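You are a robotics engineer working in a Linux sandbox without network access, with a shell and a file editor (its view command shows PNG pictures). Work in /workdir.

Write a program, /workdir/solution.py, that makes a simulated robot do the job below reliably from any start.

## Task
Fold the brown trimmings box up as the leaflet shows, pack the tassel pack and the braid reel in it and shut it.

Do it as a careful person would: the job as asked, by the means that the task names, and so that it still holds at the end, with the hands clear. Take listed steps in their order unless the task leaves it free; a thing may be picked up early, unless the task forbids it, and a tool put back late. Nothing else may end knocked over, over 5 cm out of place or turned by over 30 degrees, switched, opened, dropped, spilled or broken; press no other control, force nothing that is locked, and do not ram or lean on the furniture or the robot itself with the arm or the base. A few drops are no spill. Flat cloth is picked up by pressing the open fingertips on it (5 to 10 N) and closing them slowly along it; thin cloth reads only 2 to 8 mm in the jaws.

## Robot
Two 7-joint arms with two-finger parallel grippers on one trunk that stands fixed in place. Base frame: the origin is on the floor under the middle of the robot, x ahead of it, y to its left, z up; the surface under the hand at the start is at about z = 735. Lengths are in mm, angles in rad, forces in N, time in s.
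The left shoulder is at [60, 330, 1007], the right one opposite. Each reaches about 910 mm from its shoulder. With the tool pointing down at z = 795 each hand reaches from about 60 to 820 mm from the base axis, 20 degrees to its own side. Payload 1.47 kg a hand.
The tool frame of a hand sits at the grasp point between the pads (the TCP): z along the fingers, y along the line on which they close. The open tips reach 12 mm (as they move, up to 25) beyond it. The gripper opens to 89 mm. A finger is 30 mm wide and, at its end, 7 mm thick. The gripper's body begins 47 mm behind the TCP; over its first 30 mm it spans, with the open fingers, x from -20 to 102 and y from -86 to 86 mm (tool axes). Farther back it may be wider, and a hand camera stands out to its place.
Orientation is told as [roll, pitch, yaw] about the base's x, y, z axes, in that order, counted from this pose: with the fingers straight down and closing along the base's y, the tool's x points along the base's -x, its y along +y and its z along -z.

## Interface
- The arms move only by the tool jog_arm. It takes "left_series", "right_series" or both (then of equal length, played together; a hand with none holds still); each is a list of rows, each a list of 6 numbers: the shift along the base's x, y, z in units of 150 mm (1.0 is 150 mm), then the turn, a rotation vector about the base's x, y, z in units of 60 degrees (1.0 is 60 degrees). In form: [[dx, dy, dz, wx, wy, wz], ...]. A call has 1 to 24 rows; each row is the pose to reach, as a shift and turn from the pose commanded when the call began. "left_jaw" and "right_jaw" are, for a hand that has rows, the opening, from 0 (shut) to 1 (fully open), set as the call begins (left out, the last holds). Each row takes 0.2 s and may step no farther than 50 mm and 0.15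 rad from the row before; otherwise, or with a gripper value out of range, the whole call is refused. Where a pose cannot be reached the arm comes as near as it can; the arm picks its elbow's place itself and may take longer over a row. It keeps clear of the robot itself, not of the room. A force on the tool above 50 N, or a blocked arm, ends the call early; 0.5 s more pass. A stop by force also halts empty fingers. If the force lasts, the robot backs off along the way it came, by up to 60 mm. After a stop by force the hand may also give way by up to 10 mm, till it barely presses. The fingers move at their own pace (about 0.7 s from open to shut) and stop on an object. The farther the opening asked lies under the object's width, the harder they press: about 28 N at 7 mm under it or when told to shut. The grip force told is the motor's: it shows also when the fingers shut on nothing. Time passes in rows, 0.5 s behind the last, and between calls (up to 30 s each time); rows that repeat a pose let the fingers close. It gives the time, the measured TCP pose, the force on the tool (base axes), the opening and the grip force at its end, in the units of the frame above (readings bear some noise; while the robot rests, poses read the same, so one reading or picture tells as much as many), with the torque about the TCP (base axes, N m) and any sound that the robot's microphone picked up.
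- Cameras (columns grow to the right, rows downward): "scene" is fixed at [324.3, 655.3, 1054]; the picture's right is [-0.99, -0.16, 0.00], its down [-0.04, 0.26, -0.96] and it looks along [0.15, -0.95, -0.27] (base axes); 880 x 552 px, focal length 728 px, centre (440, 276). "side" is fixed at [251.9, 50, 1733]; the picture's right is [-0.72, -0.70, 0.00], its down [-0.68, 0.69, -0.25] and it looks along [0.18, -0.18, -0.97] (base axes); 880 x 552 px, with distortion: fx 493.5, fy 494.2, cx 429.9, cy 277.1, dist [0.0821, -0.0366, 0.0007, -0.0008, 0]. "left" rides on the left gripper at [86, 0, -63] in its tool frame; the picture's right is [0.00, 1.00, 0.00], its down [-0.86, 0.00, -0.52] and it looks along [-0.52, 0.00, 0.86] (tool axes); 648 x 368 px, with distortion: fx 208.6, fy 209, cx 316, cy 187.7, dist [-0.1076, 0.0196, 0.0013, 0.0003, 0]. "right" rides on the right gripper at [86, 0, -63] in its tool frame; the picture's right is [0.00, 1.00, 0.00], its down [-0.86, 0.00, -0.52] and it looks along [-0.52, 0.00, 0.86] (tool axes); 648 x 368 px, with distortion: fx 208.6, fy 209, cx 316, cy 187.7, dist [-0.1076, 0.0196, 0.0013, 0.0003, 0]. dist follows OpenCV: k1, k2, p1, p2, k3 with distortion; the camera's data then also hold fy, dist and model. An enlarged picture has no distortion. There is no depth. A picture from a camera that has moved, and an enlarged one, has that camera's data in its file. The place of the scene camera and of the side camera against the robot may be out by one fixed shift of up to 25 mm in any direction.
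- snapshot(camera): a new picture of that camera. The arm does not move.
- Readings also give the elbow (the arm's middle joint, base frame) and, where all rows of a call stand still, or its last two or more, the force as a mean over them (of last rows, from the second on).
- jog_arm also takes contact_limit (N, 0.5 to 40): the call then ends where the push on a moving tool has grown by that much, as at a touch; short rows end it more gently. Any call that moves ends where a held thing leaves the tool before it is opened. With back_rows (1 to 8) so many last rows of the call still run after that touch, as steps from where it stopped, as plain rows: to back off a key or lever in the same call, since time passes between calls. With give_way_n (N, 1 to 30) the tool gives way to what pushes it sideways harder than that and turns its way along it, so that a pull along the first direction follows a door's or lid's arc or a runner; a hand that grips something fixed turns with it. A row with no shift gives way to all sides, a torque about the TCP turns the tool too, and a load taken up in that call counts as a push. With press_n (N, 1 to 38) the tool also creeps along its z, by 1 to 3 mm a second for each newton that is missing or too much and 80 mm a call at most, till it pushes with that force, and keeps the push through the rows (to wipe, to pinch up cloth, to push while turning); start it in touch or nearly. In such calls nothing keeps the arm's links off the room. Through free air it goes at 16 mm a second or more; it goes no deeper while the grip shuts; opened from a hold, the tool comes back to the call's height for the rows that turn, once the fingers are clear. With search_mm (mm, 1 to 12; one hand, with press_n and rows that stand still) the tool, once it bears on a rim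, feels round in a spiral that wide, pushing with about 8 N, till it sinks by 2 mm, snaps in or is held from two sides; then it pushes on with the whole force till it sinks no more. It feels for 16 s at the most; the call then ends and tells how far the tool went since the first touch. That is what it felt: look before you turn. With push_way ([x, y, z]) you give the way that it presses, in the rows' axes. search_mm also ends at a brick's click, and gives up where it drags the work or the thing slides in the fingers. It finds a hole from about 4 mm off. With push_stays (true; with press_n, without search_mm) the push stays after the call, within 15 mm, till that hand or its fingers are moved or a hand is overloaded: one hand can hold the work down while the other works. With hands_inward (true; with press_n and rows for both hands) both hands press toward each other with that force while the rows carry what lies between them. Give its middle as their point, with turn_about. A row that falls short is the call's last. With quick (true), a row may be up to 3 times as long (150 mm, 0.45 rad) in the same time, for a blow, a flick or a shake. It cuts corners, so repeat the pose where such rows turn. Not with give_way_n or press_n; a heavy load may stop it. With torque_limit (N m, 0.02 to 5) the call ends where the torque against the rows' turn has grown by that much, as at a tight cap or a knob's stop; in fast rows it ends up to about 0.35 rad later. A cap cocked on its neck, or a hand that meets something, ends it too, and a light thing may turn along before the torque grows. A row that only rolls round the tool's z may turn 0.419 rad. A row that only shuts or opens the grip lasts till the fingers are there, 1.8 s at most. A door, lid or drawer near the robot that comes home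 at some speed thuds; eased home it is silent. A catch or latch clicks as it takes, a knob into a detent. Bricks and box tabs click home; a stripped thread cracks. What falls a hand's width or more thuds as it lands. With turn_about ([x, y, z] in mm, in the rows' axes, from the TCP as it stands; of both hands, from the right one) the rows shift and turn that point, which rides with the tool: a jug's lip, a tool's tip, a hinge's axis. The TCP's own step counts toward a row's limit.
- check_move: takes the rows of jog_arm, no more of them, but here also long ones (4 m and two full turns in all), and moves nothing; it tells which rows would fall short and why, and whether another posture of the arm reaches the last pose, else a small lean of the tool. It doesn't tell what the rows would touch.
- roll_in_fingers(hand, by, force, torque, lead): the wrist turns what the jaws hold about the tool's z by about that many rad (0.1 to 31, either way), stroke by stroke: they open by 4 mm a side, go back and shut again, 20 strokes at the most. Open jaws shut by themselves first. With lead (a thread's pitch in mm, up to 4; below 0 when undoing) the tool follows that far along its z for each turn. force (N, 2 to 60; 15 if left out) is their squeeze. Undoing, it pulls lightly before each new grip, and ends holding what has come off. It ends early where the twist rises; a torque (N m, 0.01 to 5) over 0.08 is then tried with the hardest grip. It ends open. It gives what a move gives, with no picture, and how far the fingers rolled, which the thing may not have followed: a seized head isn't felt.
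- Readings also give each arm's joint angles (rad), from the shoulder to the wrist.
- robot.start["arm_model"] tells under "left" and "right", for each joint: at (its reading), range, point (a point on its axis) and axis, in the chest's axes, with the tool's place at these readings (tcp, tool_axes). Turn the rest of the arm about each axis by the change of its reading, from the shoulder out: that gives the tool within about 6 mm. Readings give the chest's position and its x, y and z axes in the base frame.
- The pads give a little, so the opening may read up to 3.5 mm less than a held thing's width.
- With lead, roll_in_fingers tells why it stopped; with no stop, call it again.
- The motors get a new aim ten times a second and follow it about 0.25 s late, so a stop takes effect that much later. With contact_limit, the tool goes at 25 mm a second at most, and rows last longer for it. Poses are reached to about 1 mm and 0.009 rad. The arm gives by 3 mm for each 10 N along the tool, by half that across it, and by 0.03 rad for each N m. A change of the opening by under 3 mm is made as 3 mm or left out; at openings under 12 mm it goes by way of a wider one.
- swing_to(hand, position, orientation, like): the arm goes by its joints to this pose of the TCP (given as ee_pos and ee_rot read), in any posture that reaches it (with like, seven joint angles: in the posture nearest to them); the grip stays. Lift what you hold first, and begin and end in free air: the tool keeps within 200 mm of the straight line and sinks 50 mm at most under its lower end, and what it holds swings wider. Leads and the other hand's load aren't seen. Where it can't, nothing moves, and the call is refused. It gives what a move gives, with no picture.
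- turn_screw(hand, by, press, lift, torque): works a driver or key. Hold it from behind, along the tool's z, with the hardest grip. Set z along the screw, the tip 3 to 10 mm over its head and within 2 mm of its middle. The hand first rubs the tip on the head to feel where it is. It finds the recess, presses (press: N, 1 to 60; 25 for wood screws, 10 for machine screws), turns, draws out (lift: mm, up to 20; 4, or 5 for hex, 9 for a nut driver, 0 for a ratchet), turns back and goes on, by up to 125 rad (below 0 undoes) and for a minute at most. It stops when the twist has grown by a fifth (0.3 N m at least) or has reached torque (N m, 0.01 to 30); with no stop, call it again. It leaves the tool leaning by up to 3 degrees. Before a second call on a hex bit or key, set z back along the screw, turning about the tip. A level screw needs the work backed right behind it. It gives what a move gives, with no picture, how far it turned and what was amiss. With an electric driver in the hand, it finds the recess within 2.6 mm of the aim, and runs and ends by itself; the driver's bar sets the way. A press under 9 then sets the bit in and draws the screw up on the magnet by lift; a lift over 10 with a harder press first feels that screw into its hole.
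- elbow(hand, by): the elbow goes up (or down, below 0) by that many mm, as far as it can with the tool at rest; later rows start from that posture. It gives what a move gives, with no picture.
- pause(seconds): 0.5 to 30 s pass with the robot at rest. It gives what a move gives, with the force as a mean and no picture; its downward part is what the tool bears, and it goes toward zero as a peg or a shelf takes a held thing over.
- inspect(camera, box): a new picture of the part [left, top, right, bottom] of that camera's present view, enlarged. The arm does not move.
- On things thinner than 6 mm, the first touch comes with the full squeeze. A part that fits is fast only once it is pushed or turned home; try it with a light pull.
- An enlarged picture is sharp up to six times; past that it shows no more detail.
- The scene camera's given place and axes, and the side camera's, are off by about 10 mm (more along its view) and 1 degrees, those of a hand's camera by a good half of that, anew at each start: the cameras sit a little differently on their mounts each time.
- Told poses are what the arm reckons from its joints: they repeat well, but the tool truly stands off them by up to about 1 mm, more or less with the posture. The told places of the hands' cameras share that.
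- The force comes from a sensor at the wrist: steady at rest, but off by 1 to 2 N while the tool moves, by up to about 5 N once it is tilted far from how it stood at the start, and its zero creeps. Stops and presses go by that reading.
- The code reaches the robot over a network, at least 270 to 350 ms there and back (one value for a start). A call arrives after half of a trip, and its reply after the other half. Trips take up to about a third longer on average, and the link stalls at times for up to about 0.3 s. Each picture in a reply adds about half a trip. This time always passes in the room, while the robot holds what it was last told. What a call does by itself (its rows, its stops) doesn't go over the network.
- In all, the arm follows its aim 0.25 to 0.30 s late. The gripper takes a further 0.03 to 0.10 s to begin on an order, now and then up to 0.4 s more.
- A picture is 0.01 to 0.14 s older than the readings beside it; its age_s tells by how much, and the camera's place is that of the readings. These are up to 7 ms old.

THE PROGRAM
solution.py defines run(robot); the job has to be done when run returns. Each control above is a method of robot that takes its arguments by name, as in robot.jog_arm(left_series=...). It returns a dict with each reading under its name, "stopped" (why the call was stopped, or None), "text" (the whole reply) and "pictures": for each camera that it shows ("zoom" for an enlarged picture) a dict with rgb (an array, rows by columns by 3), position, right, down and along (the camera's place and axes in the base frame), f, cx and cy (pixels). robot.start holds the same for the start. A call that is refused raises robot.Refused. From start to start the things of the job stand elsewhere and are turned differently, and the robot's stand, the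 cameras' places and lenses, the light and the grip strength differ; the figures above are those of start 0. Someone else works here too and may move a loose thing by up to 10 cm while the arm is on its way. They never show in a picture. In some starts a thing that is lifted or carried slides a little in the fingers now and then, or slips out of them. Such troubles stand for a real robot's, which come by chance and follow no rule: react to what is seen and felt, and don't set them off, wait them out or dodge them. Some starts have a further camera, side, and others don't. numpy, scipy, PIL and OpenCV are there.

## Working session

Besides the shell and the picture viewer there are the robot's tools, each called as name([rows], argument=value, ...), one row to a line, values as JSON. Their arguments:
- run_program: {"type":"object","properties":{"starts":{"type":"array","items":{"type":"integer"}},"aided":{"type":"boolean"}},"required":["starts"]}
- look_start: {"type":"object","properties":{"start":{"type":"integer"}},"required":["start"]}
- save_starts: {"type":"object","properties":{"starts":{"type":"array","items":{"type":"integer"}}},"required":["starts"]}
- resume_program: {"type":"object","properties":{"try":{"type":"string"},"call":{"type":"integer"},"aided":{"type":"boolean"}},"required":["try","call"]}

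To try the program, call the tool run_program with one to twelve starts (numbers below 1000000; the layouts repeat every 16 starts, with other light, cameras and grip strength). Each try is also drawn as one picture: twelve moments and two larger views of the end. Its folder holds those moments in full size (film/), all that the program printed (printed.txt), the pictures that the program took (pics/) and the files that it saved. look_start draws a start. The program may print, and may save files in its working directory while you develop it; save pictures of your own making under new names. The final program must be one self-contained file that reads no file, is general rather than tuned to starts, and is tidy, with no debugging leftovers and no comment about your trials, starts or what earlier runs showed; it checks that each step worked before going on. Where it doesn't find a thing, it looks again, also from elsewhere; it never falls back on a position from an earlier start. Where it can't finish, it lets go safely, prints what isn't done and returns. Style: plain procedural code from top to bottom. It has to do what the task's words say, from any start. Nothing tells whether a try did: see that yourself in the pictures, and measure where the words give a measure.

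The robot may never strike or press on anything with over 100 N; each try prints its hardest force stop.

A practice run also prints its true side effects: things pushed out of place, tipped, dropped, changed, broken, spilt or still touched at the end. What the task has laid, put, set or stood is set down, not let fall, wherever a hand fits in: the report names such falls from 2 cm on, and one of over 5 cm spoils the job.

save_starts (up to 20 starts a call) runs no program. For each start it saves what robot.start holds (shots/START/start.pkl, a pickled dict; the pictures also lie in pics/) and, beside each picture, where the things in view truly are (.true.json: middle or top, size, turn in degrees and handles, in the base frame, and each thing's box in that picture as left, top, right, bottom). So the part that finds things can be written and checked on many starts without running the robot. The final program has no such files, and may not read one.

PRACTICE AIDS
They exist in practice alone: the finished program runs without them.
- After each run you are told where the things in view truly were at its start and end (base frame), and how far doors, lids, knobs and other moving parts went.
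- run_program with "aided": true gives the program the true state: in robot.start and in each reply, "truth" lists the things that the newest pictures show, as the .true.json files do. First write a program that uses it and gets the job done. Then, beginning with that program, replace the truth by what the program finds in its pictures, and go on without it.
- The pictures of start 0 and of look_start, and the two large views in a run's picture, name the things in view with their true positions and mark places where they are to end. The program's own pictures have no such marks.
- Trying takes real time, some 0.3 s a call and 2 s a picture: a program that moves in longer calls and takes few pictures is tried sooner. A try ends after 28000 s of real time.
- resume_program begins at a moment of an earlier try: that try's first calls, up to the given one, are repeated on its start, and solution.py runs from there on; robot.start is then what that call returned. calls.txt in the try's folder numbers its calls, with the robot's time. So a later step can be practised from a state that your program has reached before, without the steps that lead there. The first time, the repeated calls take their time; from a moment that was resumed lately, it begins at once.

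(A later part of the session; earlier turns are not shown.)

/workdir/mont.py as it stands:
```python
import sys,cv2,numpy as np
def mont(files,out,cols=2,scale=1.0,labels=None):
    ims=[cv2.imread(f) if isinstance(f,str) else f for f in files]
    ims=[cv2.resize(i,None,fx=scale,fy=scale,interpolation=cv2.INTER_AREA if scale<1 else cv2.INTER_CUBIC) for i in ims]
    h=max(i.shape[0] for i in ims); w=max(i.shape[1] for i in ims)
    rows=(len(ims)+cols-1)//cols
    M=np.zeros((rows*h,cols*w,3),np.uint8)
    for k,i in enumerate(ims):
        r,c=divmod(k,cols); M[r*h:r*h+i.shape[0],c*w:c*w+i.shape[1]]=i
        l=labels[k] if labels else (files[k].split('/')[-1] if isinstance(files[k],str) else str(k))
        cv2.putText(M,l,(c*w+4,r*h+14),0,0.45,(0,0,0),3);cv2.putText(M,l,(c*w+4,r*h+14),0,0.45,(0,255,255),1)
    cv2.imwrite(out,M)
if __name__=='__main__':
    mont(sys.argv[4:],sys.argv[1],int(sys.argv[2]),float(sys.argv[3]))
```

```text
truly, at the end (base frame, mm): brown trimmings box middle [443.0, -73.0, 736.0], turned -178.0 degrees; tassel pack middle [418.0, -111.0, 746.0], turned -179.0 degrees; brown trimmings box inside top [443.0, -74.0, 738.0], turned -178.0 degrees; braid reel middle [467.0, -48.0, 746.0], turned -28.0 degrees; brown trimmings box wall top middle [441.0, 1.0, 792.0], turned to 85.7 degrees (shut 90.0, open 0.0); brown trimmings box right front ear middle [379.0, -1.0, 764.0], turned to 89.6 degrees (shut 90.0, open 0.0); brown trimmings box right lid wing middle [357.0, -79.0, 769.0], turned to 91.9 degrees (shut 90.0, open 0.0); brown trimmings box front wall middle [441.0, 4.0, 764.0], turned to 89.5 degrees (shut 90.0, open 0.0); brown trimmings box inner wall middle [441.0, -3.0, 765.0], turned to 93.6 degrees (shut 90.0, open 0.0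); brown trimmings box lid flap middle [441.0, -8.0, 765.0], turned to 86.4 degrees (shut 90.0, open 0.0); brown trimmings box lid middle [443.0, -80.0, 790.0], turned to 93.4 degrees (shut 90.0, open 0.0); brown trimmings box right side middle [351.0, -75.0, 764.0], turned to 89.5 degrees (shut 90.0, open 0.0); brown trimmings box back wall middle [445.0, -150.0, 764.0], turned to 87.8 degrees (shut 90.0, open 0.0); brown trimmings box right back ear middle [383.0, -148.0, 764.0], turned to 89.5 degrees (shut 90.0, open 0.0); brown trimmings box left back ear middle [507.0, -144.0, 764.0], turned to 89.5 degrees (shut 90.0, open 0.0); brown trimmings box left front ear middle [503.0, 2.0, 764.0], turned to 89.6 degrees (shut 90.0, open 0.0)
truly, parts that move: brown trimmings box back wall turns from 90 (shut) to 0 (open) degrees: -0 at the start, -0.1 to 90.4 on the way, 87.8 at the end; brown trimmings box right side turns from 90 (shut) to 0 (open) degrees: -0 at the start, -0 to 146.9 on the way, 89.5 at the end; brown trimmings box right back ear turns from 90 (shut) to 0 (open) degrees: 0 at the start, -27.9 to 139.2 on the way, 89.5 at the end; brown trimmings box inner wall turns from 90 (shut) to 0 (open) degrees: -0 at the start, -0 to 109.2 on the way, 93.6 at the end; brown trimmings box front wall turns from 90 (shut) to 0 (open) degrees: -0 at the start, -0 to 90.6 on the way, 89.5 at the end; brown trimmings box right front ear turns from 90 (shut) to 0 (open) degrees: -0 at the start, -27.9 to 145.2 on the way, 89.6 at the end; brown trimmings box left side turns from 90 (shut) to 0 (open) degrees: -0 at the start, -0 to 150.5 on the way, 89 at the end; brown trimmings box wall top turns from 90 (shut) to 0 (open) degrees: -0 at the start, -0 to 96.3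 on the way, 85.7 at the end
The box is folded, packed and shut.

start 234: the program ran to its end; ended at 742 s after 314 calls; force stops 0; side effects: none; picture: runs/048_start234/film.png
truly, at the start (base frame, mm): brown trimmings box middle [417.0, -112.0, 736.0], turned -172.0 degrees; tassel pack middle [462.0, 311.0, 752.0], turned 28.0 degrees; brown trimmings box inside top [417.0, -114.0, 738.0], turned -172.0 degrees; braid reel middle [497.0, 223.0, 752.0], turned 12.0 degrees; brown trimmings box left side middle [535.0, -95.0, 736.0], turned to -0.0 degrees (shut 90.0, open 0.0); brown trimmings box back wall middle [432.0, -215.0, 736.0], turned to -0.0 degrees (shut 90.0, open 0.0); brown trimmings box front wall middle [402.0, -9.0, 736.0], turned to -0.0 degrees (shut 90.0, open 0.0); brown trimmings box left back ear middle [549.0, -197.0, 736.0], turned to 0.0 degrees (shut 90.0, open 0.0); brown trimmings box left front ear middle [520.0, 6.0, 736.0], turned to -0.0 degrees (shut 90.0, open 0.0); brown trimmings box wall top middle [398.0, 22.0, 736.0], turned to -0.0 degrees (shut 90.0, open 0.0); brown trimmings box right side middle [299.0, -129.0, 736.0], turned to -0.0 degrees (shut 90.0, open 0.0); trimmings board middle [479.0, 269.0, 739.0], turned 22.0 degrees; brown trimmings box right back ear middle [313.0, -230.0, 736.0], turned to 0.0 degrees (shut 90.0, open 0.0); brown trimmings box inner wall middle [393.0, 52.0, 736.0], turned to -0.0 degrees (shut 90.0, open 0.0); brown trimmings box right front ear middle [284.0, -27.0, 736.0], turned to -0.0 degrees (shut 90.0, open 0.0); brown trimmings box lid middle [446.0, -313.0, 736.0], turned to 0.0 degrees (shut 90.0, open 0.0)
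truly, at the end (base frame, mm): brown trimmings box middle [438.0, -108.0, 736.0], turned -179.0 degrees; tassel pack middle [414.0, -147.0, 746.0], turned 1.0 degrees; brown trimmings box inside top [438.0, -110.0, 738.0], turned -179.0 degrees; braid reel middle [463.0, -83.0, 746.0], turned 102.0 degrees; brown trimmings box wall top middle [437.0, -35.0, 792.0], turned to 84.9 degrees (shut 90.0, open 0.0); brown trimmings box right front ear middle [374.0, -35.0, 764.0], turned to 89.6 degrees (shut 90.0, open 0.0); brown trimmings box right lid wing middle [351.0, -113.0, 769.0], turned to 91.5 degrees (shut 90.0, open 0.0); brown trimmings box front wall middle [437.0, -31.0, 764.0], turned to 89.5 degrees (shut 90.0, open 0.0); brown trimmings box inner wall middle [437.0, -38.0, 765.0], turned to 94.3 degrees (shut 90.0, open 0.0); brown trimmings box lid flap middle [437.0, -43.0, 765.0], turned to 86.2 degrees (shut 90.0, open 0.0); brown trimmings box lid middle [438.0, -115.0, 790.0], turned to 93.6 degrees (shut 90.0, open 0.0); brown trimmings box right side middle [346.0, -109.0, 764.0], turned to 89.5 degrees (shut 90.0, open 0.0); brown trimmings box back wall middle [438.0, -186.0, 764.0], turned to 87.8 degrees (shut 90.0, open 0.0); brown trimmings box right back ear middle [376.0, -182.0, 764.0], turned to 89.5 degrees (shut 90.0, open 0.0); brown trimmings box left back ear middle [501.0, -181.0, 764.0], turned to 89.5 degrees (shut 90.0, open 0.0); brown trimmings box left front ear middle [499.0, -34.0, 764.0], turned to 89.6 degrees (shut 90.0, open 0.0)
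truly, parts that move: brown trimmings box left side turns from 90 (shut) to 0 (open) degrees: -0 at the start, -0 to 150.8 on the way, 88.9 at the end; brown trimmings box back wall turns from 90 (shut) to 0 (open) degrees: -0 at the start, -0.1 to 90.4 on the way, 87.8 at the end; brown trimmings box front wall turns from 90 (shut) to 0 (open) degrees: -0 at the start, -0 to 90.5 on the way, 89.5 at the end; brown trimmings box left back ear turns from 90 (shut) to 0 (open) degrees: 0 at the start, -43.9 to 133.6 on the way, 89.5 at the end; brown trimmings box left front ear turns from 90 (shut) to 0 (open) degrees: -0 at the start, -44 to 143.7 on the way, 89.6 at the end; brown trimmings box wall top turns from 90 (shut) to 0 (open) degrees: -0 at the start, -0 to 96.5 on the way, 84.9 at the end; brown trimmings box right side turns from 90 (shut) to 0 (open) degrees: -0 at the start, -0 to 148.8 on the way, 89.5 at the end; brown trimmings box right back ear turns from 90 (shut) to 0 (open) degrees: 0 at the start, -36.3 to 137.9 on the way, 89.5 at the end
The box is folded, packed and shut.

start 236: the program ran to its end; ended at 802 s after 328 calls; force stops 0; side effects: none; picture: runs/048_start236/film.png
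truly, at the start (base frame, mm): brown trimmings box middle [491.0, -186.0, 736.0], turned 179.0 degrees; tassel pack middle [487.0, 220.0, 752.0], turned 155.0 degrees; brown trimmings box inside top [491.0, -187.0, 738.0], turned 179.0 degrees; braid reel middle [536.0, 301.0, 752.0], turned 139.0 degrees; trimmings board middle [510.0, 259.0, 739.0], turned 149.0 degrees; brown trimmings box front wall middle [494.0, -81.0, 736.0], turned to -0.0 degrees (shut 90.0, open 0.0); brown trimmings box wall top middle [494.0, -50.0, 736.0], turned to -0.0 degrees (shut 90.0, open 0.0); brown trimmings box right front ear middle [375.0, -80.0, 736.0], turned to -0.0 degrees (shut 90.0, open 0.0); brown trimmings box inner wall middle [495.0, -20.0, 736.0], turned to -0.0 degrees (shut 90.0, open 0.0); brown trimmings box right side middle [372.0, -183.0, 736.0], turned to -0.0 degrees (shut 90.0, open 0.0); brown trimmings box left front ear middle [613.0, -86.0, 736.0], turned to -0.0 degrees (shut 90.0, open 0.0); brown trimmings box left side middle [610.0, -189.0, 736.0], turned to -0.0 degrees (shut 90.0, open 0.0); brown trimmings box back wall middle [488.0, -290.0, 736.0], turned to -0.0 degrees (shut 90.0, open 0.0); brown trimmings box right back ear middle [370.0, -285.0, 736.0], turned to 0.0 degrees (shut 90.0, open 0.0); brown trimmings box left back ear middle [607.0, -291.0, 736.0], turned to 0.0 degrees (shut 90.0, open 0.0); brown trimmings box lid middle [486.0, -389.0, 736.0], turned to 0.0 degrees (shut 90.0, open 0.0)
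truly, at the end (base frame, mm): brown trimmings box middle [483.0, -108.0, 736.0], turned -178.0 degrees; tassel pack middle [460.0, -148.0, 746.0], turned -178.0 degrees; brown trimmings box inside top [483.0, -110.0, 738.0], turned -178.0 degrees; braid reel middle [509.0, -84.0, 746.0], turned -130.0 degrees; brown trimmings box wall top middle [481.0, -35.0, 792.0], turned to 84.6 degrees (shut 90.0, open 0.0); brown trimmings box right front ear middle [419.0, -37.0, 764.0], turned to 89.6 degrees (shut 90.0, open 0.0); brown trimmings box front wall middle [481.0, -32.0, 764.0], turned to 89.5 degrees (shut 90.0, open 0.0); brown trimmings box inner wall middle [481.0, -39.0, 765.0], turned to 94.6 degrees (shut 90.0, open 0.0); brown trimmings box right lid wing middle [397.0, -115.0, 769.0], turned to 92.8 degrees (shut 90.0, open 0.0); brown trimmings box lid flap middle [481.0, -43.0, 765.0], turned to 86.1 degrees (shut 90.0, open 0.0); brown trimmings box lid middle [483.0, -115.0, 790.0], turned to 93.7 degrees (shut 90.0, open 0.0); brown trimmings box right side middle [391.0, -111.0, 764.0], turned to 89.5 degrees (shut 90.0, open 0.0); brown trimmings box back wall middle [485.0, -186.0, 764.0], turned to 87.8 degrees (shut 90.0, open 0.0); brown trimmings box right back ear middle [423.0, -184.0, 764.0], turned to 89.5 degrees (shut 90.0, open 0.0); brown trimmings box left front ear middle [543.0, -33.0, 764.0], turned to 89.6 degrees (shut 90.0, open 0.0); brown trimmings box left back ear middle [548.0, -180.0, 764.0], turned to 89.5 degrees (shut 90.0, open 0.0)
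truly, parts that move: brown trimmings box front wall turns from 90 (shut) to 0 (open) degrees: -0 at the start, -0 to 90.5 on the way, 89.5 at the end; brown trimmings box wall top turns from 90 (shut) to 0 (open) degrees: -0 at the start, -0 to 96.9 on the way, 84.6 at the end; brown trimmings box right front ear turns from 90 (shut) to 0 (open) degrees: -0 at the start, -34.4 to 143.9 on the way, 89.6 at the end; brown trimmings box inner wall turns from 90 (shut) to 0 (open) degrees: -0 at the start, -0 to 108.5 on the way, 94.6 at the end; brown trimmings box right side turns from 90 (shut) to 0 (open) degrees: -0 at the start, -0 to 148.4 on the way, 89.5 at the end; brown trimmings box left front ear turns from 90 (shut) to 0 (open) degrees: -0 at the start, -37.6 to 144.2 on the way, 89.6 at the end; brown trimmings box left side turns from 90 (shut) to 0 (open) degrees: -0 at the start, -0 to 149.2 on the way, 88.9 at the end; brown trimmings box back wall turns from 90 (shut) to 0 (open) degrees: -0 at the start, -0.1 to 90.4 on the way, 87.8 at the end
The box is folded, packed and shut.

start 5140: the program ran to its end; ended at 745 s after 315 calls; force stops 0; side effects: none; picture: runs/048_start5140/film.png
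truly, at the start (base frame, mm): brown trimmings box middle [386.0, -117.0, 736.0], turned -167.0 degrees; tassel pack middle [429.0, 203.0, 752.0], turned -153.0 degrees; brown trimmings box inside top [386.0, -119.0, 738.0], turned -167.0 degrees; braid reel middle [394.0, 291.0, 752.0], turned -169.0 degrees; box folding leaflet middle [774.0, -213.0, 868.0], turned -93.0 degrees; brown trimmings box left back ear middle [525.0, -190.0, 736.0], turned to 0.0 degrees (shut 90.0, open 0.0); brown trimmings box left lid wing middle [538.0, -293.0, 736.0], turned to 0.0 degrees (shut 90.0, open 0.0); trimmings board middle [412.0, 245.0, 739.0], turned -159.0 degrees; brown trimmings box left side middle [502.0, -90.0, 736.0], turned to -0.0 degrees (shut 90.0, open 0.0); brown trimmings box back wall middle [410.0, -218.0, 736.0], turned to -0.0 degrees (shut 90.0, open 0.0); brown trimmings box lid middle [432.0, -315.0, 736.0], turned to 0.0 degrees (shut 90.0, open 0.0); brown trimmings box lid flap middle [454.0, -407.0, 736.0], turned to 0.0 degrees (shut 90.0, open 0.0); brown trimmings box inner wall middle [348.0, 44.0, 736.0], turned to -0.0 degrees (shut 90.0, open 0.0); brown trimmings box left front ear middle [478.0, 10.0, 736.0], turned to -0.0 degrees (shut 90.0, open 0.0); brown trimmings box wall top middle [355.0, 15.0, 736.0], turned to -0.0 degrees (shut 90.0, open 0.0); brown trimmings box right lid wing middle [328.0, -343.0, 736.0], turned to 0.0 degrees (shut 90.0, open 0.0)
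truly, at the end (base frame, mm): brown trimmings box middle [419.0, -110.0, 736.0], turned -179.0 degrees; tassel pack middle [395.0, -147.0, 746.0], turned -179.0 degrees; brown trimmings box inside top [419.0, -112.0, 738.0], turned -179.0 degrees; braid reel middle [446.0, -86.0, 746.0], turned -78.0 degrees; brown trimmings box wall top middle [418.0, -36.0, 792.0], turned to 85.8 degrees (shut 90.0, open 0.0); brown trimmings box right front ear middle [356.0, -37.0, 764.0], turned to 89.6 degrees (shut 90.0, open 0.0); brown trimmings box front wall middle [418.0, -33.0, 764.0], turned to 89.5 degrees (shut 90.0, open 0.0); brown trimmings box inner wall middle [418.0, -40.0, 765.0], turned to 93.4 degrees (shut 90.0, open 0.0); brown trimmings box right lid wing middle [333.0, -116.0, 768.0], turned to 91.4 degrees (shut 90.0, open 0.0); brown trimmings box lid middle [420.0, -117.0, 789.0], turned to 94.0 degrees (shut 90.0, open 0.0); brown trimmings box lid flap middle [418.0, -45.0, 764.0], turned to 85.9 degrees (shut 90.0, open 0.0); brown trimmings box right side middle [328.0, -111.0, 764.0], turned to 89.6 degrees (shut 90.0, open 0.0); brown trimmings box back wall middle [421.0, -188.0, 764.0], turned to 87.8 degrees (shut 90.0, open 0.0); brown trimmings box right back ear middle [358.0, -184.0, 764.0], turned to 89.5 degrees (shut 90.0, open 0.0); brown trimmings box left back ear middle [483.0, -182.0, 764.0], turned to 89.5 degrees (shut 90.0, open 0.0); brown trimmings box left front ear middle [481.0, -36.0, 764.0], turned to 89.6 degrees (shut 90.0, open 0.0)
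truly, parts that move: brown trimmings box left back ear turns from 90 (shut) to 0 (open) degrees: 0 at the start, -38.9 to 137.6 on the way, 89.5 at the end; brown trimmings box left lid wing turns from 90 (shut) to 0 (open) degrees: 0 at the start, 0 to 156.6 on the way, 91.3 at the end; brown trimmings box left side turns from 90 (shut) to 0 (open) degrees: -0 at the start, -0 to 149.5 on the way, 88.8 at the end; brown trimmings box back wall turns from 90 (shut) to 0 (open) degrees: -0 at the start, -0.1 to 90.4 on the way, 87.8 at the end; brown trimmings box lid turns from 90 (shut) to 0 (open) degrees: 0 at the start, -0.4 to 94 on the way, 94 at the end; brown trimmings box lid flap turns from 90 (shut) to 0 (open) degrees: 0 at the start, 0 to 102.3 on the way, 85.9 at the end; brown trimmings box inner wall turns from 90 (shut) to 0 (open) degrees: -0 at the start, -0 to 109.4 on the way, 93.4 at the end; brown trimmings box left front ear turns from 90 (shut) to 0 (open) degrees: -0 at the start, -39 to 143.8 on the way, 89.6 at the end
The box is folded, packed and shut.

start 17781: the program ran to its end; ended at 780 s after 329 calls; force stops 0; side effects: none; picture: runs/048_start17781/film.png
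truly, at the start (base frame, mm): brown trimmings box middle [334.0, -139.0, 736.0], turned -165.0 degrees; tassel pack middle [401.0, 252.0, 752.0], turned -19.0 degrees; brown trimmings box inside top [334.0, -140.0, 738.0], turned -165.0 degrees; braid reel middle [360.0, 166.0, 752.0], turned -35.0 degrees; brown trimmings box left lid wing middle [492.0, -310.0, 736.0], turned to 0.0 degrees (shut 90.0, open 0.0); box folding leaflet middle [725.0, -187.0, 868.0], turned -85.0 degrees; brown trimmings box left back ear middle [475.0, -207.0, 736.0], turned to 0.0 degrees (shut 90.0, open 0.0); brown trimmings box lid middle [387.0, -335.0, 736.0], turned to 0.0 degrees (shut 90.0, open 0.0); brown trimmings box lid flap middle [411.0, -426.0, 736.0], turned to 0.0 degrees (shut 90.0, open 0.0); brown trimmings box back wall middle [361.0, -239.0, 736.0], turned to -0.0 degrees (shut 90.0, open 0.0); brown trimmings box left side middle [449.0, -108.0, 736.0], turned to -0.0 degrees (shut 90.0, open 0.0); trimmings board middle [382.0, 212.0, 739.0], turned -25.0 degrees; brown trimmings box right lid wing middle [283.0, -366.0, 736.0], turned to 0.0 degrees (shut 90.0, open 0.0); brown trimmings box right back ear middle [246.0, -269.0, 736.0], turned to 0.0 degrees (shut 90.0, open 0.0); brown trimmings box left front ear middle [422.0, -9.0, 736.0], turned to -0.0 degrees (shut 90.0, open 0.0); brown trimmings box inner wall middle [291.0, 21.0, 736.0], turned to -0.0 degrees (shut 90.0, open 0.0)
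truly, at the end (base frame, mm): brown trimmings box middle [384.0, -147.0, 736.0], turned 180.0 degrees; tassel pack middle [358.0, -184.0, 746.0], turned -1.0 degrees; brown trimmings box inside top [384.0, -149.0, 738.0], turned 180.0 degrees; braid reel middle [410.0, -124.0, 746.0], turned 54.0 degrees; brown trimmings box wall top middle [385.0, -74.0, 792.0], turned to 85.0 degrees (shut 90.0, open 0.0); brown trimmings box right front ear middle [322.0, -73.0, 764.0], turned to 89.6 degrees (shut 90.0, open 0.0); brown trimmings box front wall middle [385.0, -70.0, 764.0], turned to 89.5 degrees (shut 90.0, open 0.0); brown trimmings box inner wall middle [385.0, -77.0, 765.0], turned to 94.3 degrees (shut 90.0, open 0.0); brown trimmings box right lid wing middle [298.0, -151.0, 768.0], turned to 91.0 degrees (shut 90.0, open 0.0); brown trimmings box lid middle [384.0, -154.0, 789.0], turned to 94.0 degrees (shut 90.0, open 0.0); brown trimmings box lid flap middle [385.0, -82.0, 764.0], turned to 85.9 degrees (shut 90.0, open 0.0); brown trimmings box right side middle [293.0, -147.0, 764.0], turned to 89.6 degrees (shut 90.0, open 0.0); brown trimmings box back wall middle [384.0, -225.0, 764.0], turned to 87.8 degrees (shut 90.0, open 0.0); brown trimmings box right back ear middle [322.0, -220.0, 764.0], turned to 89.5 degrees (shut 90.0, open 0.0); brown trimmings box left front ear middle [447.0, -74.0, 764.0], turned to 89.6 degrees (shut 90.0, open 0.0); brown trimmings box left back ear middle [446.0, -221.0, 764.0], turned to 89.5 degrees (shut 90.0, open 0.0)
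truly, parts that move: brown trimmings box left lid wing turns from 90 (shut) to 0 (open) degrees: 0 at the start, 0 to 156.2 on the way, 91.1 at the end; brown trimmings box left back ear turns from 90 (shut) to 0 (open) degrees: 0 at the start, -39.2 to 136.9 on the way, 89.5 at the end; brown trimmings box lid turns from 90 (shut) to 0 (open) degrees: 0 at the start, -0.4 to 94 on the way, 94 at the end; brown trimmings box lid flap turns from 90 (shut) to 0 (open) degrees: 0 at the start, 0 to 99 on the way, 85.9 at the end; brown trimmings box back wall turns from 90 (shut) to 0 (open) degrees: -0 at the start, -0.1 to 90.4 on the way, 87.8 at the end; brown trimmings box left side turns from 90 (shut) to 0 (open) degrees: -0 at the start, -0 to 149.6 on the way, 88.9 at the end; brown trimmings box right lid wing turns from 90 (shut) to 0 (open) degrees: 0 at the start, 0 to 158 on the way, 91 at the end; brown trimmings box right back ear turns from 90 (shut) to 0 (open) degrees: 0 at the start, -31.6 to 135.1 on the way, 89.5 at the end
The box is folded, packed and shut.

start 40329: the program ran to its end; ended at 774 s after 315 calls; force stops 0; side effects: none; picture: runs/048_start40329/film.png
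truly, at the start (base frame, mm): brown trimmings box middle [430.0, -73.0, 736.0], turned 166.0 degrees; tassel pack middle [522.0, 256.0, 752.0], turned -104.0 degrees; brown trimmings box inside top [429.0, -75.0, 738.0], turned 166.0 degrees; braid reel middle [432.0, 288.0, 752.0], turned -120.0 degrees; trimmings board middle [479.0, 271.0, 739.0], turned -110.0 degrees; brown trimmings box left side middle [545.0, -101.0, 736.0], turned to -0.0 degrees (shut 90.0, open 0.0); brown trimmings box back wall middle [405.0, -174.0, 736.0], turned to -0.0 degrees (shut 90.0, open 0.0); brown trimmings box front wall middle [455.0, 28.0, 736.0], turned to -0.0 degrees (shut 90.0, open 0.0); brown trimmings box left back ear middle [520.0, -201.0, 736.0], turned to 0.0 degrees (shut 90.0, open 0.0); brown trimmings box left front ear middle [570.0, -2.0, 736.0], turned to -0.0 degrees (shut 90.0, open 0.0); brown trimmings box wall top middle [462.0, 58.0, 736.0], turned to -0.0 degrees (shut 90.0, open 0.0); brown trimmings box right side middle [314.0, -44.0, 736.0], turned to -0.0 degrees (shut 90.0, open 0.0); brown trimmings box right back ear middle [289.0, -144.0, 736.0], turned to 0.0 degrees (shut 90.0, open 0.0); brown trimmings box inner wall middle [469.0, 88.0, 736.0], turned to -0.0 degrees (shut 90.0, open 0.0); brown trimmings box right front ear middle [339.0, 55.0, 736.0], turned to -0.0 degrees (shut 90.0, open 0.0); brown trimmings box lid middle [381.0, -270.0, 736.0], turned to -0.0 degrees (shut 90.0, open 0.0)
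truly, at the end (base frame, mm): brown trimmings box middle [448.0, -67.0, 736.0], turned -180.0 degrees; tassel pack middle [420.0, -105.0, 746.0], turned 180.0 degrees; brown trimmings box inside top [448.0, -69.0, 738.0], turned -180.0 degrees; braid reel middle [472.0, -43.0, 746.0], turned -30.0 degrees; brown trimmings box wall top middle [448.0, 6.0, 792.0], turned to 84.9 degrees (shut 90.0, open 0.0); brown trimmings box right front ear middle [386.0, 6.0, 764.0], turned to 89.6 degrees (shut 90.0, open 0.0); brown trimmings box right lid wing middle [362.0, -72.0, 769.0], turned to 92.3 degrees (shut 90.0, open 0.0); brown trimmings box front wall middle [448.0, 10.0, 764.0], turned to 89.5 degrees (shut 90.0, open 0.0); brown trimmings box inner wall middle [448.0, 2.0, 765.0], turned to 94.3 degrees (shut 90.0, open 0.0); brown trimmings box lid flap middle [448.0, -2.0, 765.0], turned to 86.2 degrees (shut 90.0, open 0.0); brown trimmings box lid middle [448.0, -74.0, 790.0], turned to 93.6 degrees (shut 90.0, open 0.0); brown trimmings box right side middle [356.0, -68.0, 764.0], turned to 89.5 degrees (shut 90.0, open 0.0); brown trimmings box back wall middle [448.0, -145.0, 764.0], turned to 87.8 degrees (shut 90.0, open 0.0); brown trimmings box right back ear middle [386.0, -141.0, 764.0], turned to 89.5 degrees (shut 90.0, open 0.0); brown trimmings box left back ear middle [511.0, -141.0, 764.0], turned to 89.5 degrees (shut 90.0, open 0.0); brown trimmings box left front ear middle [510.0, 6.0, 764.0], turned to 89.6 degrees (shut 90.0, open 0.0)
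truly, parts that move: brown trimmings box left side turns from 90 (shut) to 0 (open) degrees: -0 at the start, -0 to 147.6 on the way, 88.7 at the end; brown trimmings box back wall turns from 90 (shut) to 0 (open) degrees: -0 at the start, -0.1 to 90.4 on the way, 87.8 at the end; brown trimmings box front wall turns from 90 (shut) to 0 (open) degrees: -0 at the start, -0 to 90.6 on the way, 89.5 at the end; brown trimmings box left back ear turns from 90 (shut) to 0 (open) degrees: 0 at the start, -30.9 to 133.8 on the way, 89.5 at the end; brown trimmings box left front ear turns from 90 (shut) to 0 (open) degrees: -0 at the start, -30.9 to 141.5 on the way, 89.6 at the end; brown trimmings box wall top turns from 90 (shut) to 0 (open) degrees: -0 at the start, -0 to 96.9 on the way, 84.9 at the end; brown trimmings box right side turns from 90 (shut) to 0 (open) degrees: -0 at the start, -0 to 150 on the way, 89.5 at the end; brown trimmings box right back ear turns from 90 (shut) to 0 (open) degrees: 0 at the start, -41.1 to 139.9 on the way, 89.5 at the end
The box is folded, packed and shut.

start 88810: the program ran to its end; ended at 737 s after 315 calls; force stops 0; side effects: none; picture: runs/048_start88810/film.png
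truly, at the start (base frame, mm): brown trimmings box middle [417.0, -112.0, 736.0], turned -172.0 degrees; tassel pack middle [462.0, 311.0, 752.0], turned 28.0 degrees; brown trimmings box inside top [417.0, -114.0, 738.0], turned -172.0 degrees; braid reel middle [497.0, 223.0, 752.0], turned 12.0 degrees; trimmings board middle [479.0, 269.0, 739.0], turned 22.0 degrees; brown trimmings box left side middle [535.0, -95.0, 736.0], turned to -0.0 degrees (shut 90.0, open 0.0); brown trimmings box back wall middle [432.0, -215.0, 736.0], turned to -0.0 degrees (shut 90.0, open 0.0); brown trimmings box front wall middle [402.0, -9.0, 736.0], turned to -0.0 degrees (shut 90.0, open 0.0); brown trimmings box left back ear middle [549.0, -197.0, 736.0], turned to 0.0 degrees (shut 90.0, open 0.0); brown trimmings box left front ear middle [520.0, 6.0, 736.0], turned to -0.0 degrees (shut 90.0, open 0.0); brown trimmings box wall top middle [398.0, 22.0, 736.0], turned to -0.0 degrees (shut 90.0, open 0.0); brown trimmings box right side middle [299.0, -129.0, 736.0], turned to -0.0 degrees (shut 90.0, open 0.0); brown trimmings box inner wall middle [393.0, 52.0, 736.0], turned to -0.0 degrees (shut 90.0, open 0.0); brown trimmings box right back ear middle [313.0, -230.0, 736.0], turned to 0.0 degrees (shut 90.0, open 0.0); brown trimmings box right front ear middle [284.0, -27.0, 736.0], turned to -0.0 degrees (shut 90.0, open 0.0); brown trimmings box lid middle [446.0, -313.0, 736.0], turned to 0.0 degrees (shut 90.0, open 0.0)
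truly, at the end (base frame, mm): brown trimmings box middle [435.0, -109.0, 736.0], turned -179.0 degrees; tassel pack middle [411.0, -147.0, 746.0], turned 1.0 degrees; brown trimmings box inside top [435.0, -111.0, 738.0], turned -179.0 degrees; braid reel middle [459.0, -83.0, 746.0], turned 103.0 degrees; brown trimmings box wall top middle [433.0, -36.0, 792.0], turned to 84.7 degrees (shut 90.0, open 0.0); brown trimmings box right front ear middle [371.0, -37.0, 764.0], turned to 89.6 degrees (shut 90.0, open 0.0); brown trimmings box right lid wing middle [348.0, -115.0, 769.0], turned to 89.5 degrees (shut 90.0, open 0.0); brown trimmings box front wall middle [433.0, -33.0, 764.0], turned to 89.5 degrees (shut 90.0, open 0.0); brown trimmings box inner wall middle [433.0, -40.0, 765.0], turned to 94.5 degrees (shut 90.0, open 0.0); brown trimmings box lid flap middle [433.0, -44.0, 765.0], turned to 86.3 degrees (shut 90.0, open 0.0); brown trimmings box lid middle [435.0, -117.0, 790.0], turned to 93.5 degrees (shut 90.0, open 0.0); brown trimmings box right side middle [343.0, -111.0, 764.0], turned to 89.5 degrees (shut 90.0, open 0.0); brown trimmings box back wall middle [436.0, -187.0, 764.0], turned to 87.8 degrees (shut 90.0, open 0.0); brown trimmings box right back ear middle [374.0, -184.0, 764.0], turned to 89.5 degrees (shut 90.0, open 0.0); brown trimmings box left back ear middle [498.0, -182.0, 764.0], turned to 89.5 degrees (shut 90.0, open 0.0); brown trimmings box left front ear middle [496.0, -35.0, 764.0], turned to 89.6 degrees (shut 90.0, open 0.0)
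truly, parts that move: brown trimmings box left side turns from 90 (shut) to 0 (open) degrees: -0 at the start, -0 to 148.5 on the way, 88.7 at the end; brown trimmings box back wall turns from 90 (shut) to 0 (open) degrees: -0 at the start, -0.1 to 89 on the way, 87.8 at the end; brown trimmings box front wall turns from 90 (shut) to 0 (open) degrees: -0 at the start, -0 to 90.6 on the way, 89.5 at the end; brown trimmings box left back ear turns from 90 (shut) to 0 (open) degrees: 0 at the start, -34.7 to 133 on the way, 89.5 at the end; brown trimmings box left front ear turns from 90 (shut) to 0 (open) degrees: -0 at the start, -34.8 to 142.7 on the way, 89.6 at the end; brown trimmings box wall top turns from 90 (shut) to 0 (open) degrees: -0 at the start, -0 to 96.3 on the way, 84.7 at the end; brown trimmings box right side turns from 90 (shut) to 0 (open) degrees: -0 at the start, -0 to 147.8 on the way, 89.5 at the end; brown trimmings box inner wall turns from 90 (shut) to 0 (open) degrees: -0 at the start, -0 to 109.2 on the way, 94.5 at the end
The box is folded, packed and shut.

start 123468: the program ran to its end; ended at 772 s after 312 calls; force stops 0; side effects: none; picture: runs/048_start123468/film.png
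truly, at the start (base frame, mm): brown trimmings box middle [491.0, -186.0, 736.0], turned 179.0 degrees; tassel pack middle [487.0, 220.0, 752.0], turned 155.0 degrees; brown trimmings box inside top [491.0, -187.0, 738.0], turned 179.0 degrees; braid reel middle [536.0, 301.0, 752.0], turned 139.0 degrees; brown trimmings box left side middle [610.0, -189.0, 736.0], turned to -0.0 degrees (shut 90.0, open 0.0); brown trimmings box back wall middle [488.0, -290.0, 736.0], turned to -0.0 degrees (shut 90.0, open 0.0); brown trimmings box front wall middle [494.0, -81.0, 736.0], turned to -0.0 degrees (shut 90.0, open 0.0); trimmings board middle [510.0, 259.0, 739.0], turned 149.0 degrees; brown trimmings box left back ear middle [607.0, -291.0, 736.0], turned to 0.0 degrees (shut 90.0, open 0.0); brown trimmings box left front ear middle [613.0, -86.0, 736.0], turned to -0.0 degrees (shut 90.0, open 0.0); brown trimmings box wall top middle [494.0, -50.0, 736.0], turned to -0.0 degrees (shut 90.0, open 0.0); brown trimmings box right side middle [372.0, -183.0, 736.0], turned to -0.0 degrees (shut 90.0, open 0.0); brown trimmings box inner wall middle [495.0, -20.0, 736.0], turned to -0.0 degrees (shut 90.0, open 0.0); brown trimmings box right back ear middle [370.0, -285.0, 736.0], turned to 0.0 degrees (shut 90.0, open 0.0); brown trimmings box right front ear middle [375.0, -80.0, 736.0], turned to -0.0 degrees (shut 90.0, open 0.0); brown trimmings box lid middle [486.0, -389.0, 736.0], turned to 0.0 degrees (shut 90.0, open 0.0)
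truly, at the end (base frame, mm): brown trimmings box middle [483.0, -107.0, 736.0], turned -179.0 degrees; tassel pack middle [460.0, -146.0, 746.0], turned -178.0 degrees; brown trimmings box inside top [483.0, -109.0, 738.0], turned -179.0 degrees; braid reel middle [509.0, -85.0, 746.0], turned -130.0 degrees; brown trimmings box wall top middle [481.0, -34.0, 792.0], turned to 85.1 degrees (shut 90.0, open 0.0); brown trimmings box right front ear middle [418.0, -35.0, 764.0], turned to 89.6 degrees (shut 90.0, open 0.0); brown trimmings box front wall middle [481.0, -30.0, 764.0], turned to 89.5 degrees (shut 90.0, open 0.0); brown trimmings box inner wall middle [481.0, -37.0, 765.0], turned to 94.1 degrees (shut 90.0, open 0.0); brown trimmings box lid flap middle [481.0, -42.0, 766.0], turned to 86.4 degrees (shut 90.0, open 0.0); brown trimmings box right lid wing middle [396.0, -114.0, 769.0], turned to 91.4 degrees (shut 90.0, open 0.0); brown trimmings box lid middle [483.0, -114.0, 790.0], turned to 93.4 degrees (shut 90.0, open 0.0); brown trimmings box right side middle [391.0, -110.0, 764.0], turned to 89.5 degrees (shut 90.0, open 0.0); brown trimmings box back wall middle [485.0, -185.0, 764.0], turned to 87.8 degrees (shut 90.0, open 0.0); brown trimmings box right back ear middle [422.0, -182.0, 764.0], turned to 89.5 degrees (shut 90.0, open 0.0); brown trimmings box left back ear middle [547.0, -179.0, 764.0], turned to 89.5 degrees (shut 90.0, open 0.0); brown trimmings box left front ear middle [543.0, -32.0, 764.0], turned to 89.6 degrees (shut 90.0, open 0.0)
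truly, parts that move: brown trimmings box left side turns from 90 (shut) to 0 (open) degrees: -0 at the start, -0 to 148.7 on the way, 88.9 at the end; brown trimmings box back wall turns from 90 (shut) to 0 (open) degrees: -0 at the start, -0.1 to 90.4 on the way, 87.8 at the end; brown trimmings box front wall turns from 90 (shut) to 0 (open) degrees: -0 at the start, -0 to 90.6 on the way, 89.5 at the end; brown trimmings box left back ear turns from 90 (shut) to 0 (open) degrees: 0 at the start, -35.4 to 134.8 on the way, 89.5 at the end; brown trimmings box left front ear turns from 90 (shut) to 0 (open) degrees: -0 at the start, -35.4 to 144.3 on the way, 89.6 at the end; brown trimmings box wall top turns from 90 (shut) to 0 (open) degrees: -0 at the start, -0 to 96.2 on the way, 85.1 at the end; brown trimmings box right side turns from 90 (shut) to 0 (open) degrees: -0 at the start, -0 to 146.9 on the way, 89.5 at the end; brown trimmings box inner wall turns from 90 (shut) to 0 (open) degrees: -0 at the start, -0 to 108.9 on the way, 94.1 at the end
The box is folded, packed and shut.

start 500007: the program ran to its end; ended at 738 s after 312 calls; force stops 0; side effects: none; picture: runs/048_start500007/film.png
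truly, at the start (base frame, mm): brown trimmings box middle [475.0, -208.0, 736.0], turned -169.0 degrees; tassel pack middle [471.0, 204.0, 752.0], turned -91.0 degrees; brown trimmings box inside top [475.0, -209.0, 738.0], turned -169.0 degrees; braid reel middle [377.0, 216.0, 752.0], turned -107.0 degrees; trimmings board middle [426.0, 210.0, 739.0], turned -97.0 degrees; brown trimmings box right side middle [358.0, -229.0, 736.0], turned to -0.0 degrees (shut 90.0, open 0.0); brown trimmings box inner wall middle [445.0, -45.0, 736.0], turned to -0.0 degrees (shut 90.0, open 0.0); brown trimmings box right back ear middle [377.0, -330.0, 736.0], turned to 0.0 degrees (shut 90.0, open 0.0); brown trimmings box back wall middle [494.0, -310.0, 736.0], turned to -0.0 degrees (shut 90.0, open 0.0); brown trimmings box right front ear middle [339.0, -129.0, 736.0], turned to -0.0 degrees (shut 90.0, open 0.0); brown trimmings box wall top middle [450.0, -75.0, 736.0], turned to -0.0 degrees (shut 90.0, open 0.0); brown trimmings box front wall middle [456.0, -105.0, 736.0], turned to -0.0 degrees (shut 90.0, open 0.0); brown trimmings box right lid wing middle [406.0, -431.0, 736.0], turned to 0.0 degrees (shut 90.0, open 0.0); brown trimmings box lid middle [512.0, -407.0, 736.0], turned to 0.0 degrees (shut 90.0, open 0.0); brown trimmings box left front ear middle [573.0, -85.0, 736.0], turned to -0.0 degrees (shut 90.0, open 0.0); brown trimmings box left side middle [592.0, -186.0, 736.0], turned to -0.0 degrees (shut 90.0, open 0.0)
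truly, at the end (base frame, mm): brown trimmings box middle [473.0, -115.0, 736.0], turned -179.0 degrees; tassel pack middle [448.0, -151.0, 746.0], turned -179.0 degrees; brown trimmings box inside top [473.0, -116.0, 738.0], turned -179.0 degrees; braid reel middle [497.0, -88.0, 746.0], turned -16.0 degrees; brown trimmings box wall top middle [472.0, -41.0, 792.0], turned to 84.6 degrees (shut 90.0, open 0.0); brown trimmings box right front ear middle [409.0, -42.0, 764.0], turned to 89.6 degrees (shut 90.0, open 0.0); brown trimmings box right lid wing middle [387.0, -120.0, 769.0], turned to 92.2 degrees (shut 90.0, open 0.0); brown trimmings box front wall middle [471.0, -38.0, 764.0], turned to 89.5 degrees (shut 90.0, open 0.0); brown trimmings box inner wall middle [472.0, -45.0, 765.0], turned to 94.6 degrees (shut 90.0, open 0.0); brown trimmings box lid flap middle [472.0, -49.0, 765.0], turned to 86.2 degrees (shut 90.0, open 0.0); brown trimmings box lid middle [473.0, -122.0, 790.0], turned to 93.6 degrees (shut 90.0, open 0.0); brown trimmings box right side middle [381.0, -116.0, 764.0], turned to 89.5 degrees (shut 90.0, open 0.0); brown trimmings box back wall middle [474.0, -192.0, 764.0], turned to 87.8 degrees (shut 90.0, open 0.0); brown trimmings box right back ear middle [412.0, -189.0, 764.0], turned to 89.5 degrees (shut 90.0, open 0.0); brown trimmings box left back ear middle [536.0, -187.0, 764.0], turned to 89.5 degrees (shut 90.0, open 0.0); brown trimmings box left front ear middle [534.0, -40.0, 764.0], turned to 89.6 degrees (shut 90.0, open 0.0)
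truly, parts that move: brown trimmings box right side turns from 90 (shut) to 0 (open) degrees: -0 at the start, -0 to 148.6 on the way, 89.5 at the end; brown trimmings box inner wall turns from 90 (shut) to 0 (open) degrees: -0 at the start, -0 to 109.1 on the way, 94.6 at the end; brown trimmings box right back ear turns from 90 (shut) to 0 (open) degrees: 0 at the start, -35.3 to 138 on the way, 89.5 at the end; brown trimmings box back wall turns from 90 (shut) to 0 (open) degrees: -0 at the start, -0.1 to 90.4 on the way, 87.8 at the end; brown trimmings box right front ear turns from 90 (shut) to 0 (open) degrees: -0 at the start, -35.4 to 145 on the way, 89.6 at the end; brown trimmings box wall top turns from 90 (shut) to 0 (open) degrees: -0 at the start, -0 to 96.2 on the way, 84.6 at the end; brown trimmings box front wall turns from 90 (shut) to 0 (open) degrees: -0 at the start, -0 to 90.5 on the way, 89.5 at the end; brown trimmings box right lid wing turns from 90 (shut) to 0 (open) degrees: 0 at the start, 0 to 158.2 on the way, 92.2 at the end
The box is folded, packed and shut.

start 771133: the program ran to its end; ended at 780 s after 333 calls; force stops 0; side effects: none; picture: runs/048_start771133/film.png
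truly, at the start (base frame, mm): brown trimmings box middle [352.0, -225.0, 736.0], turned 173.0 degrees; tassel pack middle [342.0, 115.0, 752.0], turned 160.0 degrees; brown trimmings box inside top [352.0, -226.0, 738.0], turned 173.0 degrees; braid reel middle [383.0, 200.0, 752.0], turned 144.0 degrees; trimmings board middle [361.0, 155.0, 739.0], turned 154.0 degrees; brown trimmings box left back ear middle [457.0, -341.0, 736.0], turned to 0.0 degrees (shut 90.0, open 0.0); brown trimmings box left side middle [470.0, -240.0, 736.0], turned to -0.0 degrees (shut 90.0, open 0.0); brown trimmings box back wall middle [339.0, -328.0, 736.0], turned to -0.0 degrees (shut 90.0, open 0.0); brown trimmings box left lid wing middle [433.0, -443.0, 736.0], turned to 0.0 degrees (shut 90.0, open 0.0); brown trimmings box inner wall middle [373.0, -60.0, 736.0], turned to -0.0 degrees (shut 90.0, open 0.0); brown trimmings box left front ear middle [483.0, -138.0, 736.0], turned to -0.0 degrees (shut 90.0, open 0.0); brown trimmings box lid middle [327.0, -426.0, 736.0], turned to 0.0 degrees (shut 90.0, open 0.0); brown trimmings box front wall middle [365.0, -121.0, 736.0], turned to -0.0 degrees (shut 90.0, open 0.0); box folding leaflet middle [718.0, -260.0, 868.0], turned -89.0 degrees; brown trimmings box wall top middle [369.0, -91.0, 736.0], turned to -0.0 degrees (shut 90.0, open 0.0); brown trimmings box right back ear middle [221.0, -312.0, 736.0], turned to 0.0 degrees (shut 90.0, open 0.0)
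truly, at the end (base frame, mm): brown trimmings box middle [402.0, -175.0, 736.0], turned 179.0 degrees; tassel pack middle [378.0, -213.0, 746.0], turned 179.0 degrees; brown trimmings box inside top [402.0, -176.0, 738.0], turned 179.0 degrees; braid reel middle [431.0, -153.0, 746.0], turned -127.0 degrees; brown trimmings box wall top middle [403.0, -101.0, 792.0], turned to 85.2 degrees (shut 90.0, open 0.0); brown trimmings box right front ear middle [341.0, -101.0, 764.0], turned to 89.6 degrees (shut 90.0, open 0.0); brown trimmings box front wall middle [403.0, -98.0, 764.0], turned to 89.5 degrees (shut 90.0, open 0.0); brown trimmings box inner wall middle [403.0, -105.0, 765.0], turned to 94.0 degrees (shut 90.0, open 0.0); brown trimmings box right lid wing middle [315.0, -178.0, 769.0], turned to 89.6 degrees (shut 90.0, open 0.0); brown trimmings box lid flap middle [403.0, -109.0, 765.0], turned to 86.3 degrees (shut 90.0, open 0.0); brown trimmings box lid middle [402.0, -182.0, 790.0], turned to 93.5 degrees (shut 90.0, open 0.0); brown trimmings box right side middle [311.0, -174.0, 764.0], turned to 89.5 degrees (shut 90.0, open 0.0); brown trimmings box back wall middle [402.0, -252.0, 764.0], turned to 87.8 degrees (shut 90.0, open 0.0); brown trimmings box right back ear middle [339.0, -247.0, 764.0], turned to 89.5 degrees (shut 90.0, open 0.0); brown trimmings box left front ear middle [465.0, -102.0, 764.0], turned to 89.6 degrees (shut 90.0, open 0.0); brown trimmings box left back ear middle [464.0, -249.0, 764.0], turned to 89.5 degrees (shut 90.0, open 0.0)
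truly, parts that move: brown trimmings box left back ear turns from 90 (shut) to 0 (open) degrees: 0 at the start, -33.5 to 136.2 on the way, 89.5 at the end; brown trimmings box left side turns from 90 (shut) to 0 (open) degrees: -0 at the start, -0 to 148.2 on the way, 89 at the end; brown trimmings box back wall turns from 90 (shut) to 0 (open) degrees: -0 at the start, -0.3 to 90.4 on the way, 87.8 at the end; brown trimmings box left lid wing turns from 90 (shut) to 0 (open) degrees: 0 at the start, 0 to 155.7 on the way, 90.7 at the end; brown trimmings box inner wall turns from 90 (shut) to 0 (open) degrees: -0 at the start, -0 to 109.5 on the way, 94 at the end; brown trimmings box left front ear turns from 90 (shut) to 0 (open) degrees: -0 at the start, -33.6 to 146.2 on the way, 89.6 at the end; brown trimmings box lid turns from 90 (shut) to 0 (open) degrees: 0 at the start, -0.4 to 93.5 on the way, 93.5 at the end; brown trimmings box front wall turns from 90 (shut) to 0 (open) degrees: -0 at the start, -0 to 90.5 on the way, 89.5 at the end
The box is folded, packed and shut.
```

```bash
cd /workdir; python3 -c "
import glob
from mont import mont
ds=sorted(glob.glob('runs/048_start*'))
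L=[d.split('start')[1] for d in ds]
mont([sorted(glob.glob(d+'/film/*.png'))[-1] for d in ds],'/tmp/end48.png',3,0.7,L)
mont([sorted(glob.glob(d+'/pics/*left.png'))[-2] for d in ds],'/tmp/in48.png',3,0.8,L)
mont([sorted(glob.glob(d+'/pics/*right.png'))[-1] for d in ds],'/tmp/last48.png',3,0.8,L)
"; for d in runs/048_start* runs/047_start*; do echo $d $(grep -ci 'thud\|left the\|slid\|slip' $d/calls.txt) $(wc -l < $d/printed.txt); done; tail -5 runs/048_start228/calls.txt | cut -c1-200; cmp solution.py runs/048_start228/solution.py && echo same
```

```text
runs/048_start123468 0 1
runs/048_start17781 0 1
runs/048_start228 0 1
runs/048_start229 0 1
runs/048_start233 0 1
runs/048_start234 0 1
runs/048_start236 0 1
runs/048_start40329 0 1
runs/048_start500007 0 1
runs/048_start5140 0 1
runs/048_start771133 0 1
runs/048_start88810 0 1
runs/047_start200 0 1
runs/047_start203 0 1
runs/047_start205 0 1
runs/047_start206 0 1
runs/047_start207 0 1
runs/047_start208 0 1
runs/047_start209 0 1
runs/047_start210 0 1
runs/047_start211 0 1
runs/047_start214 0 1
runs/047_start215 0 1
runs/047_start222 0 1
347 840.3 s jog_arm
348 843.8 s swing_to
349 847.1 s swing_to
350 847.5 s snapshot
351 848.1 s snapshot
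same
```

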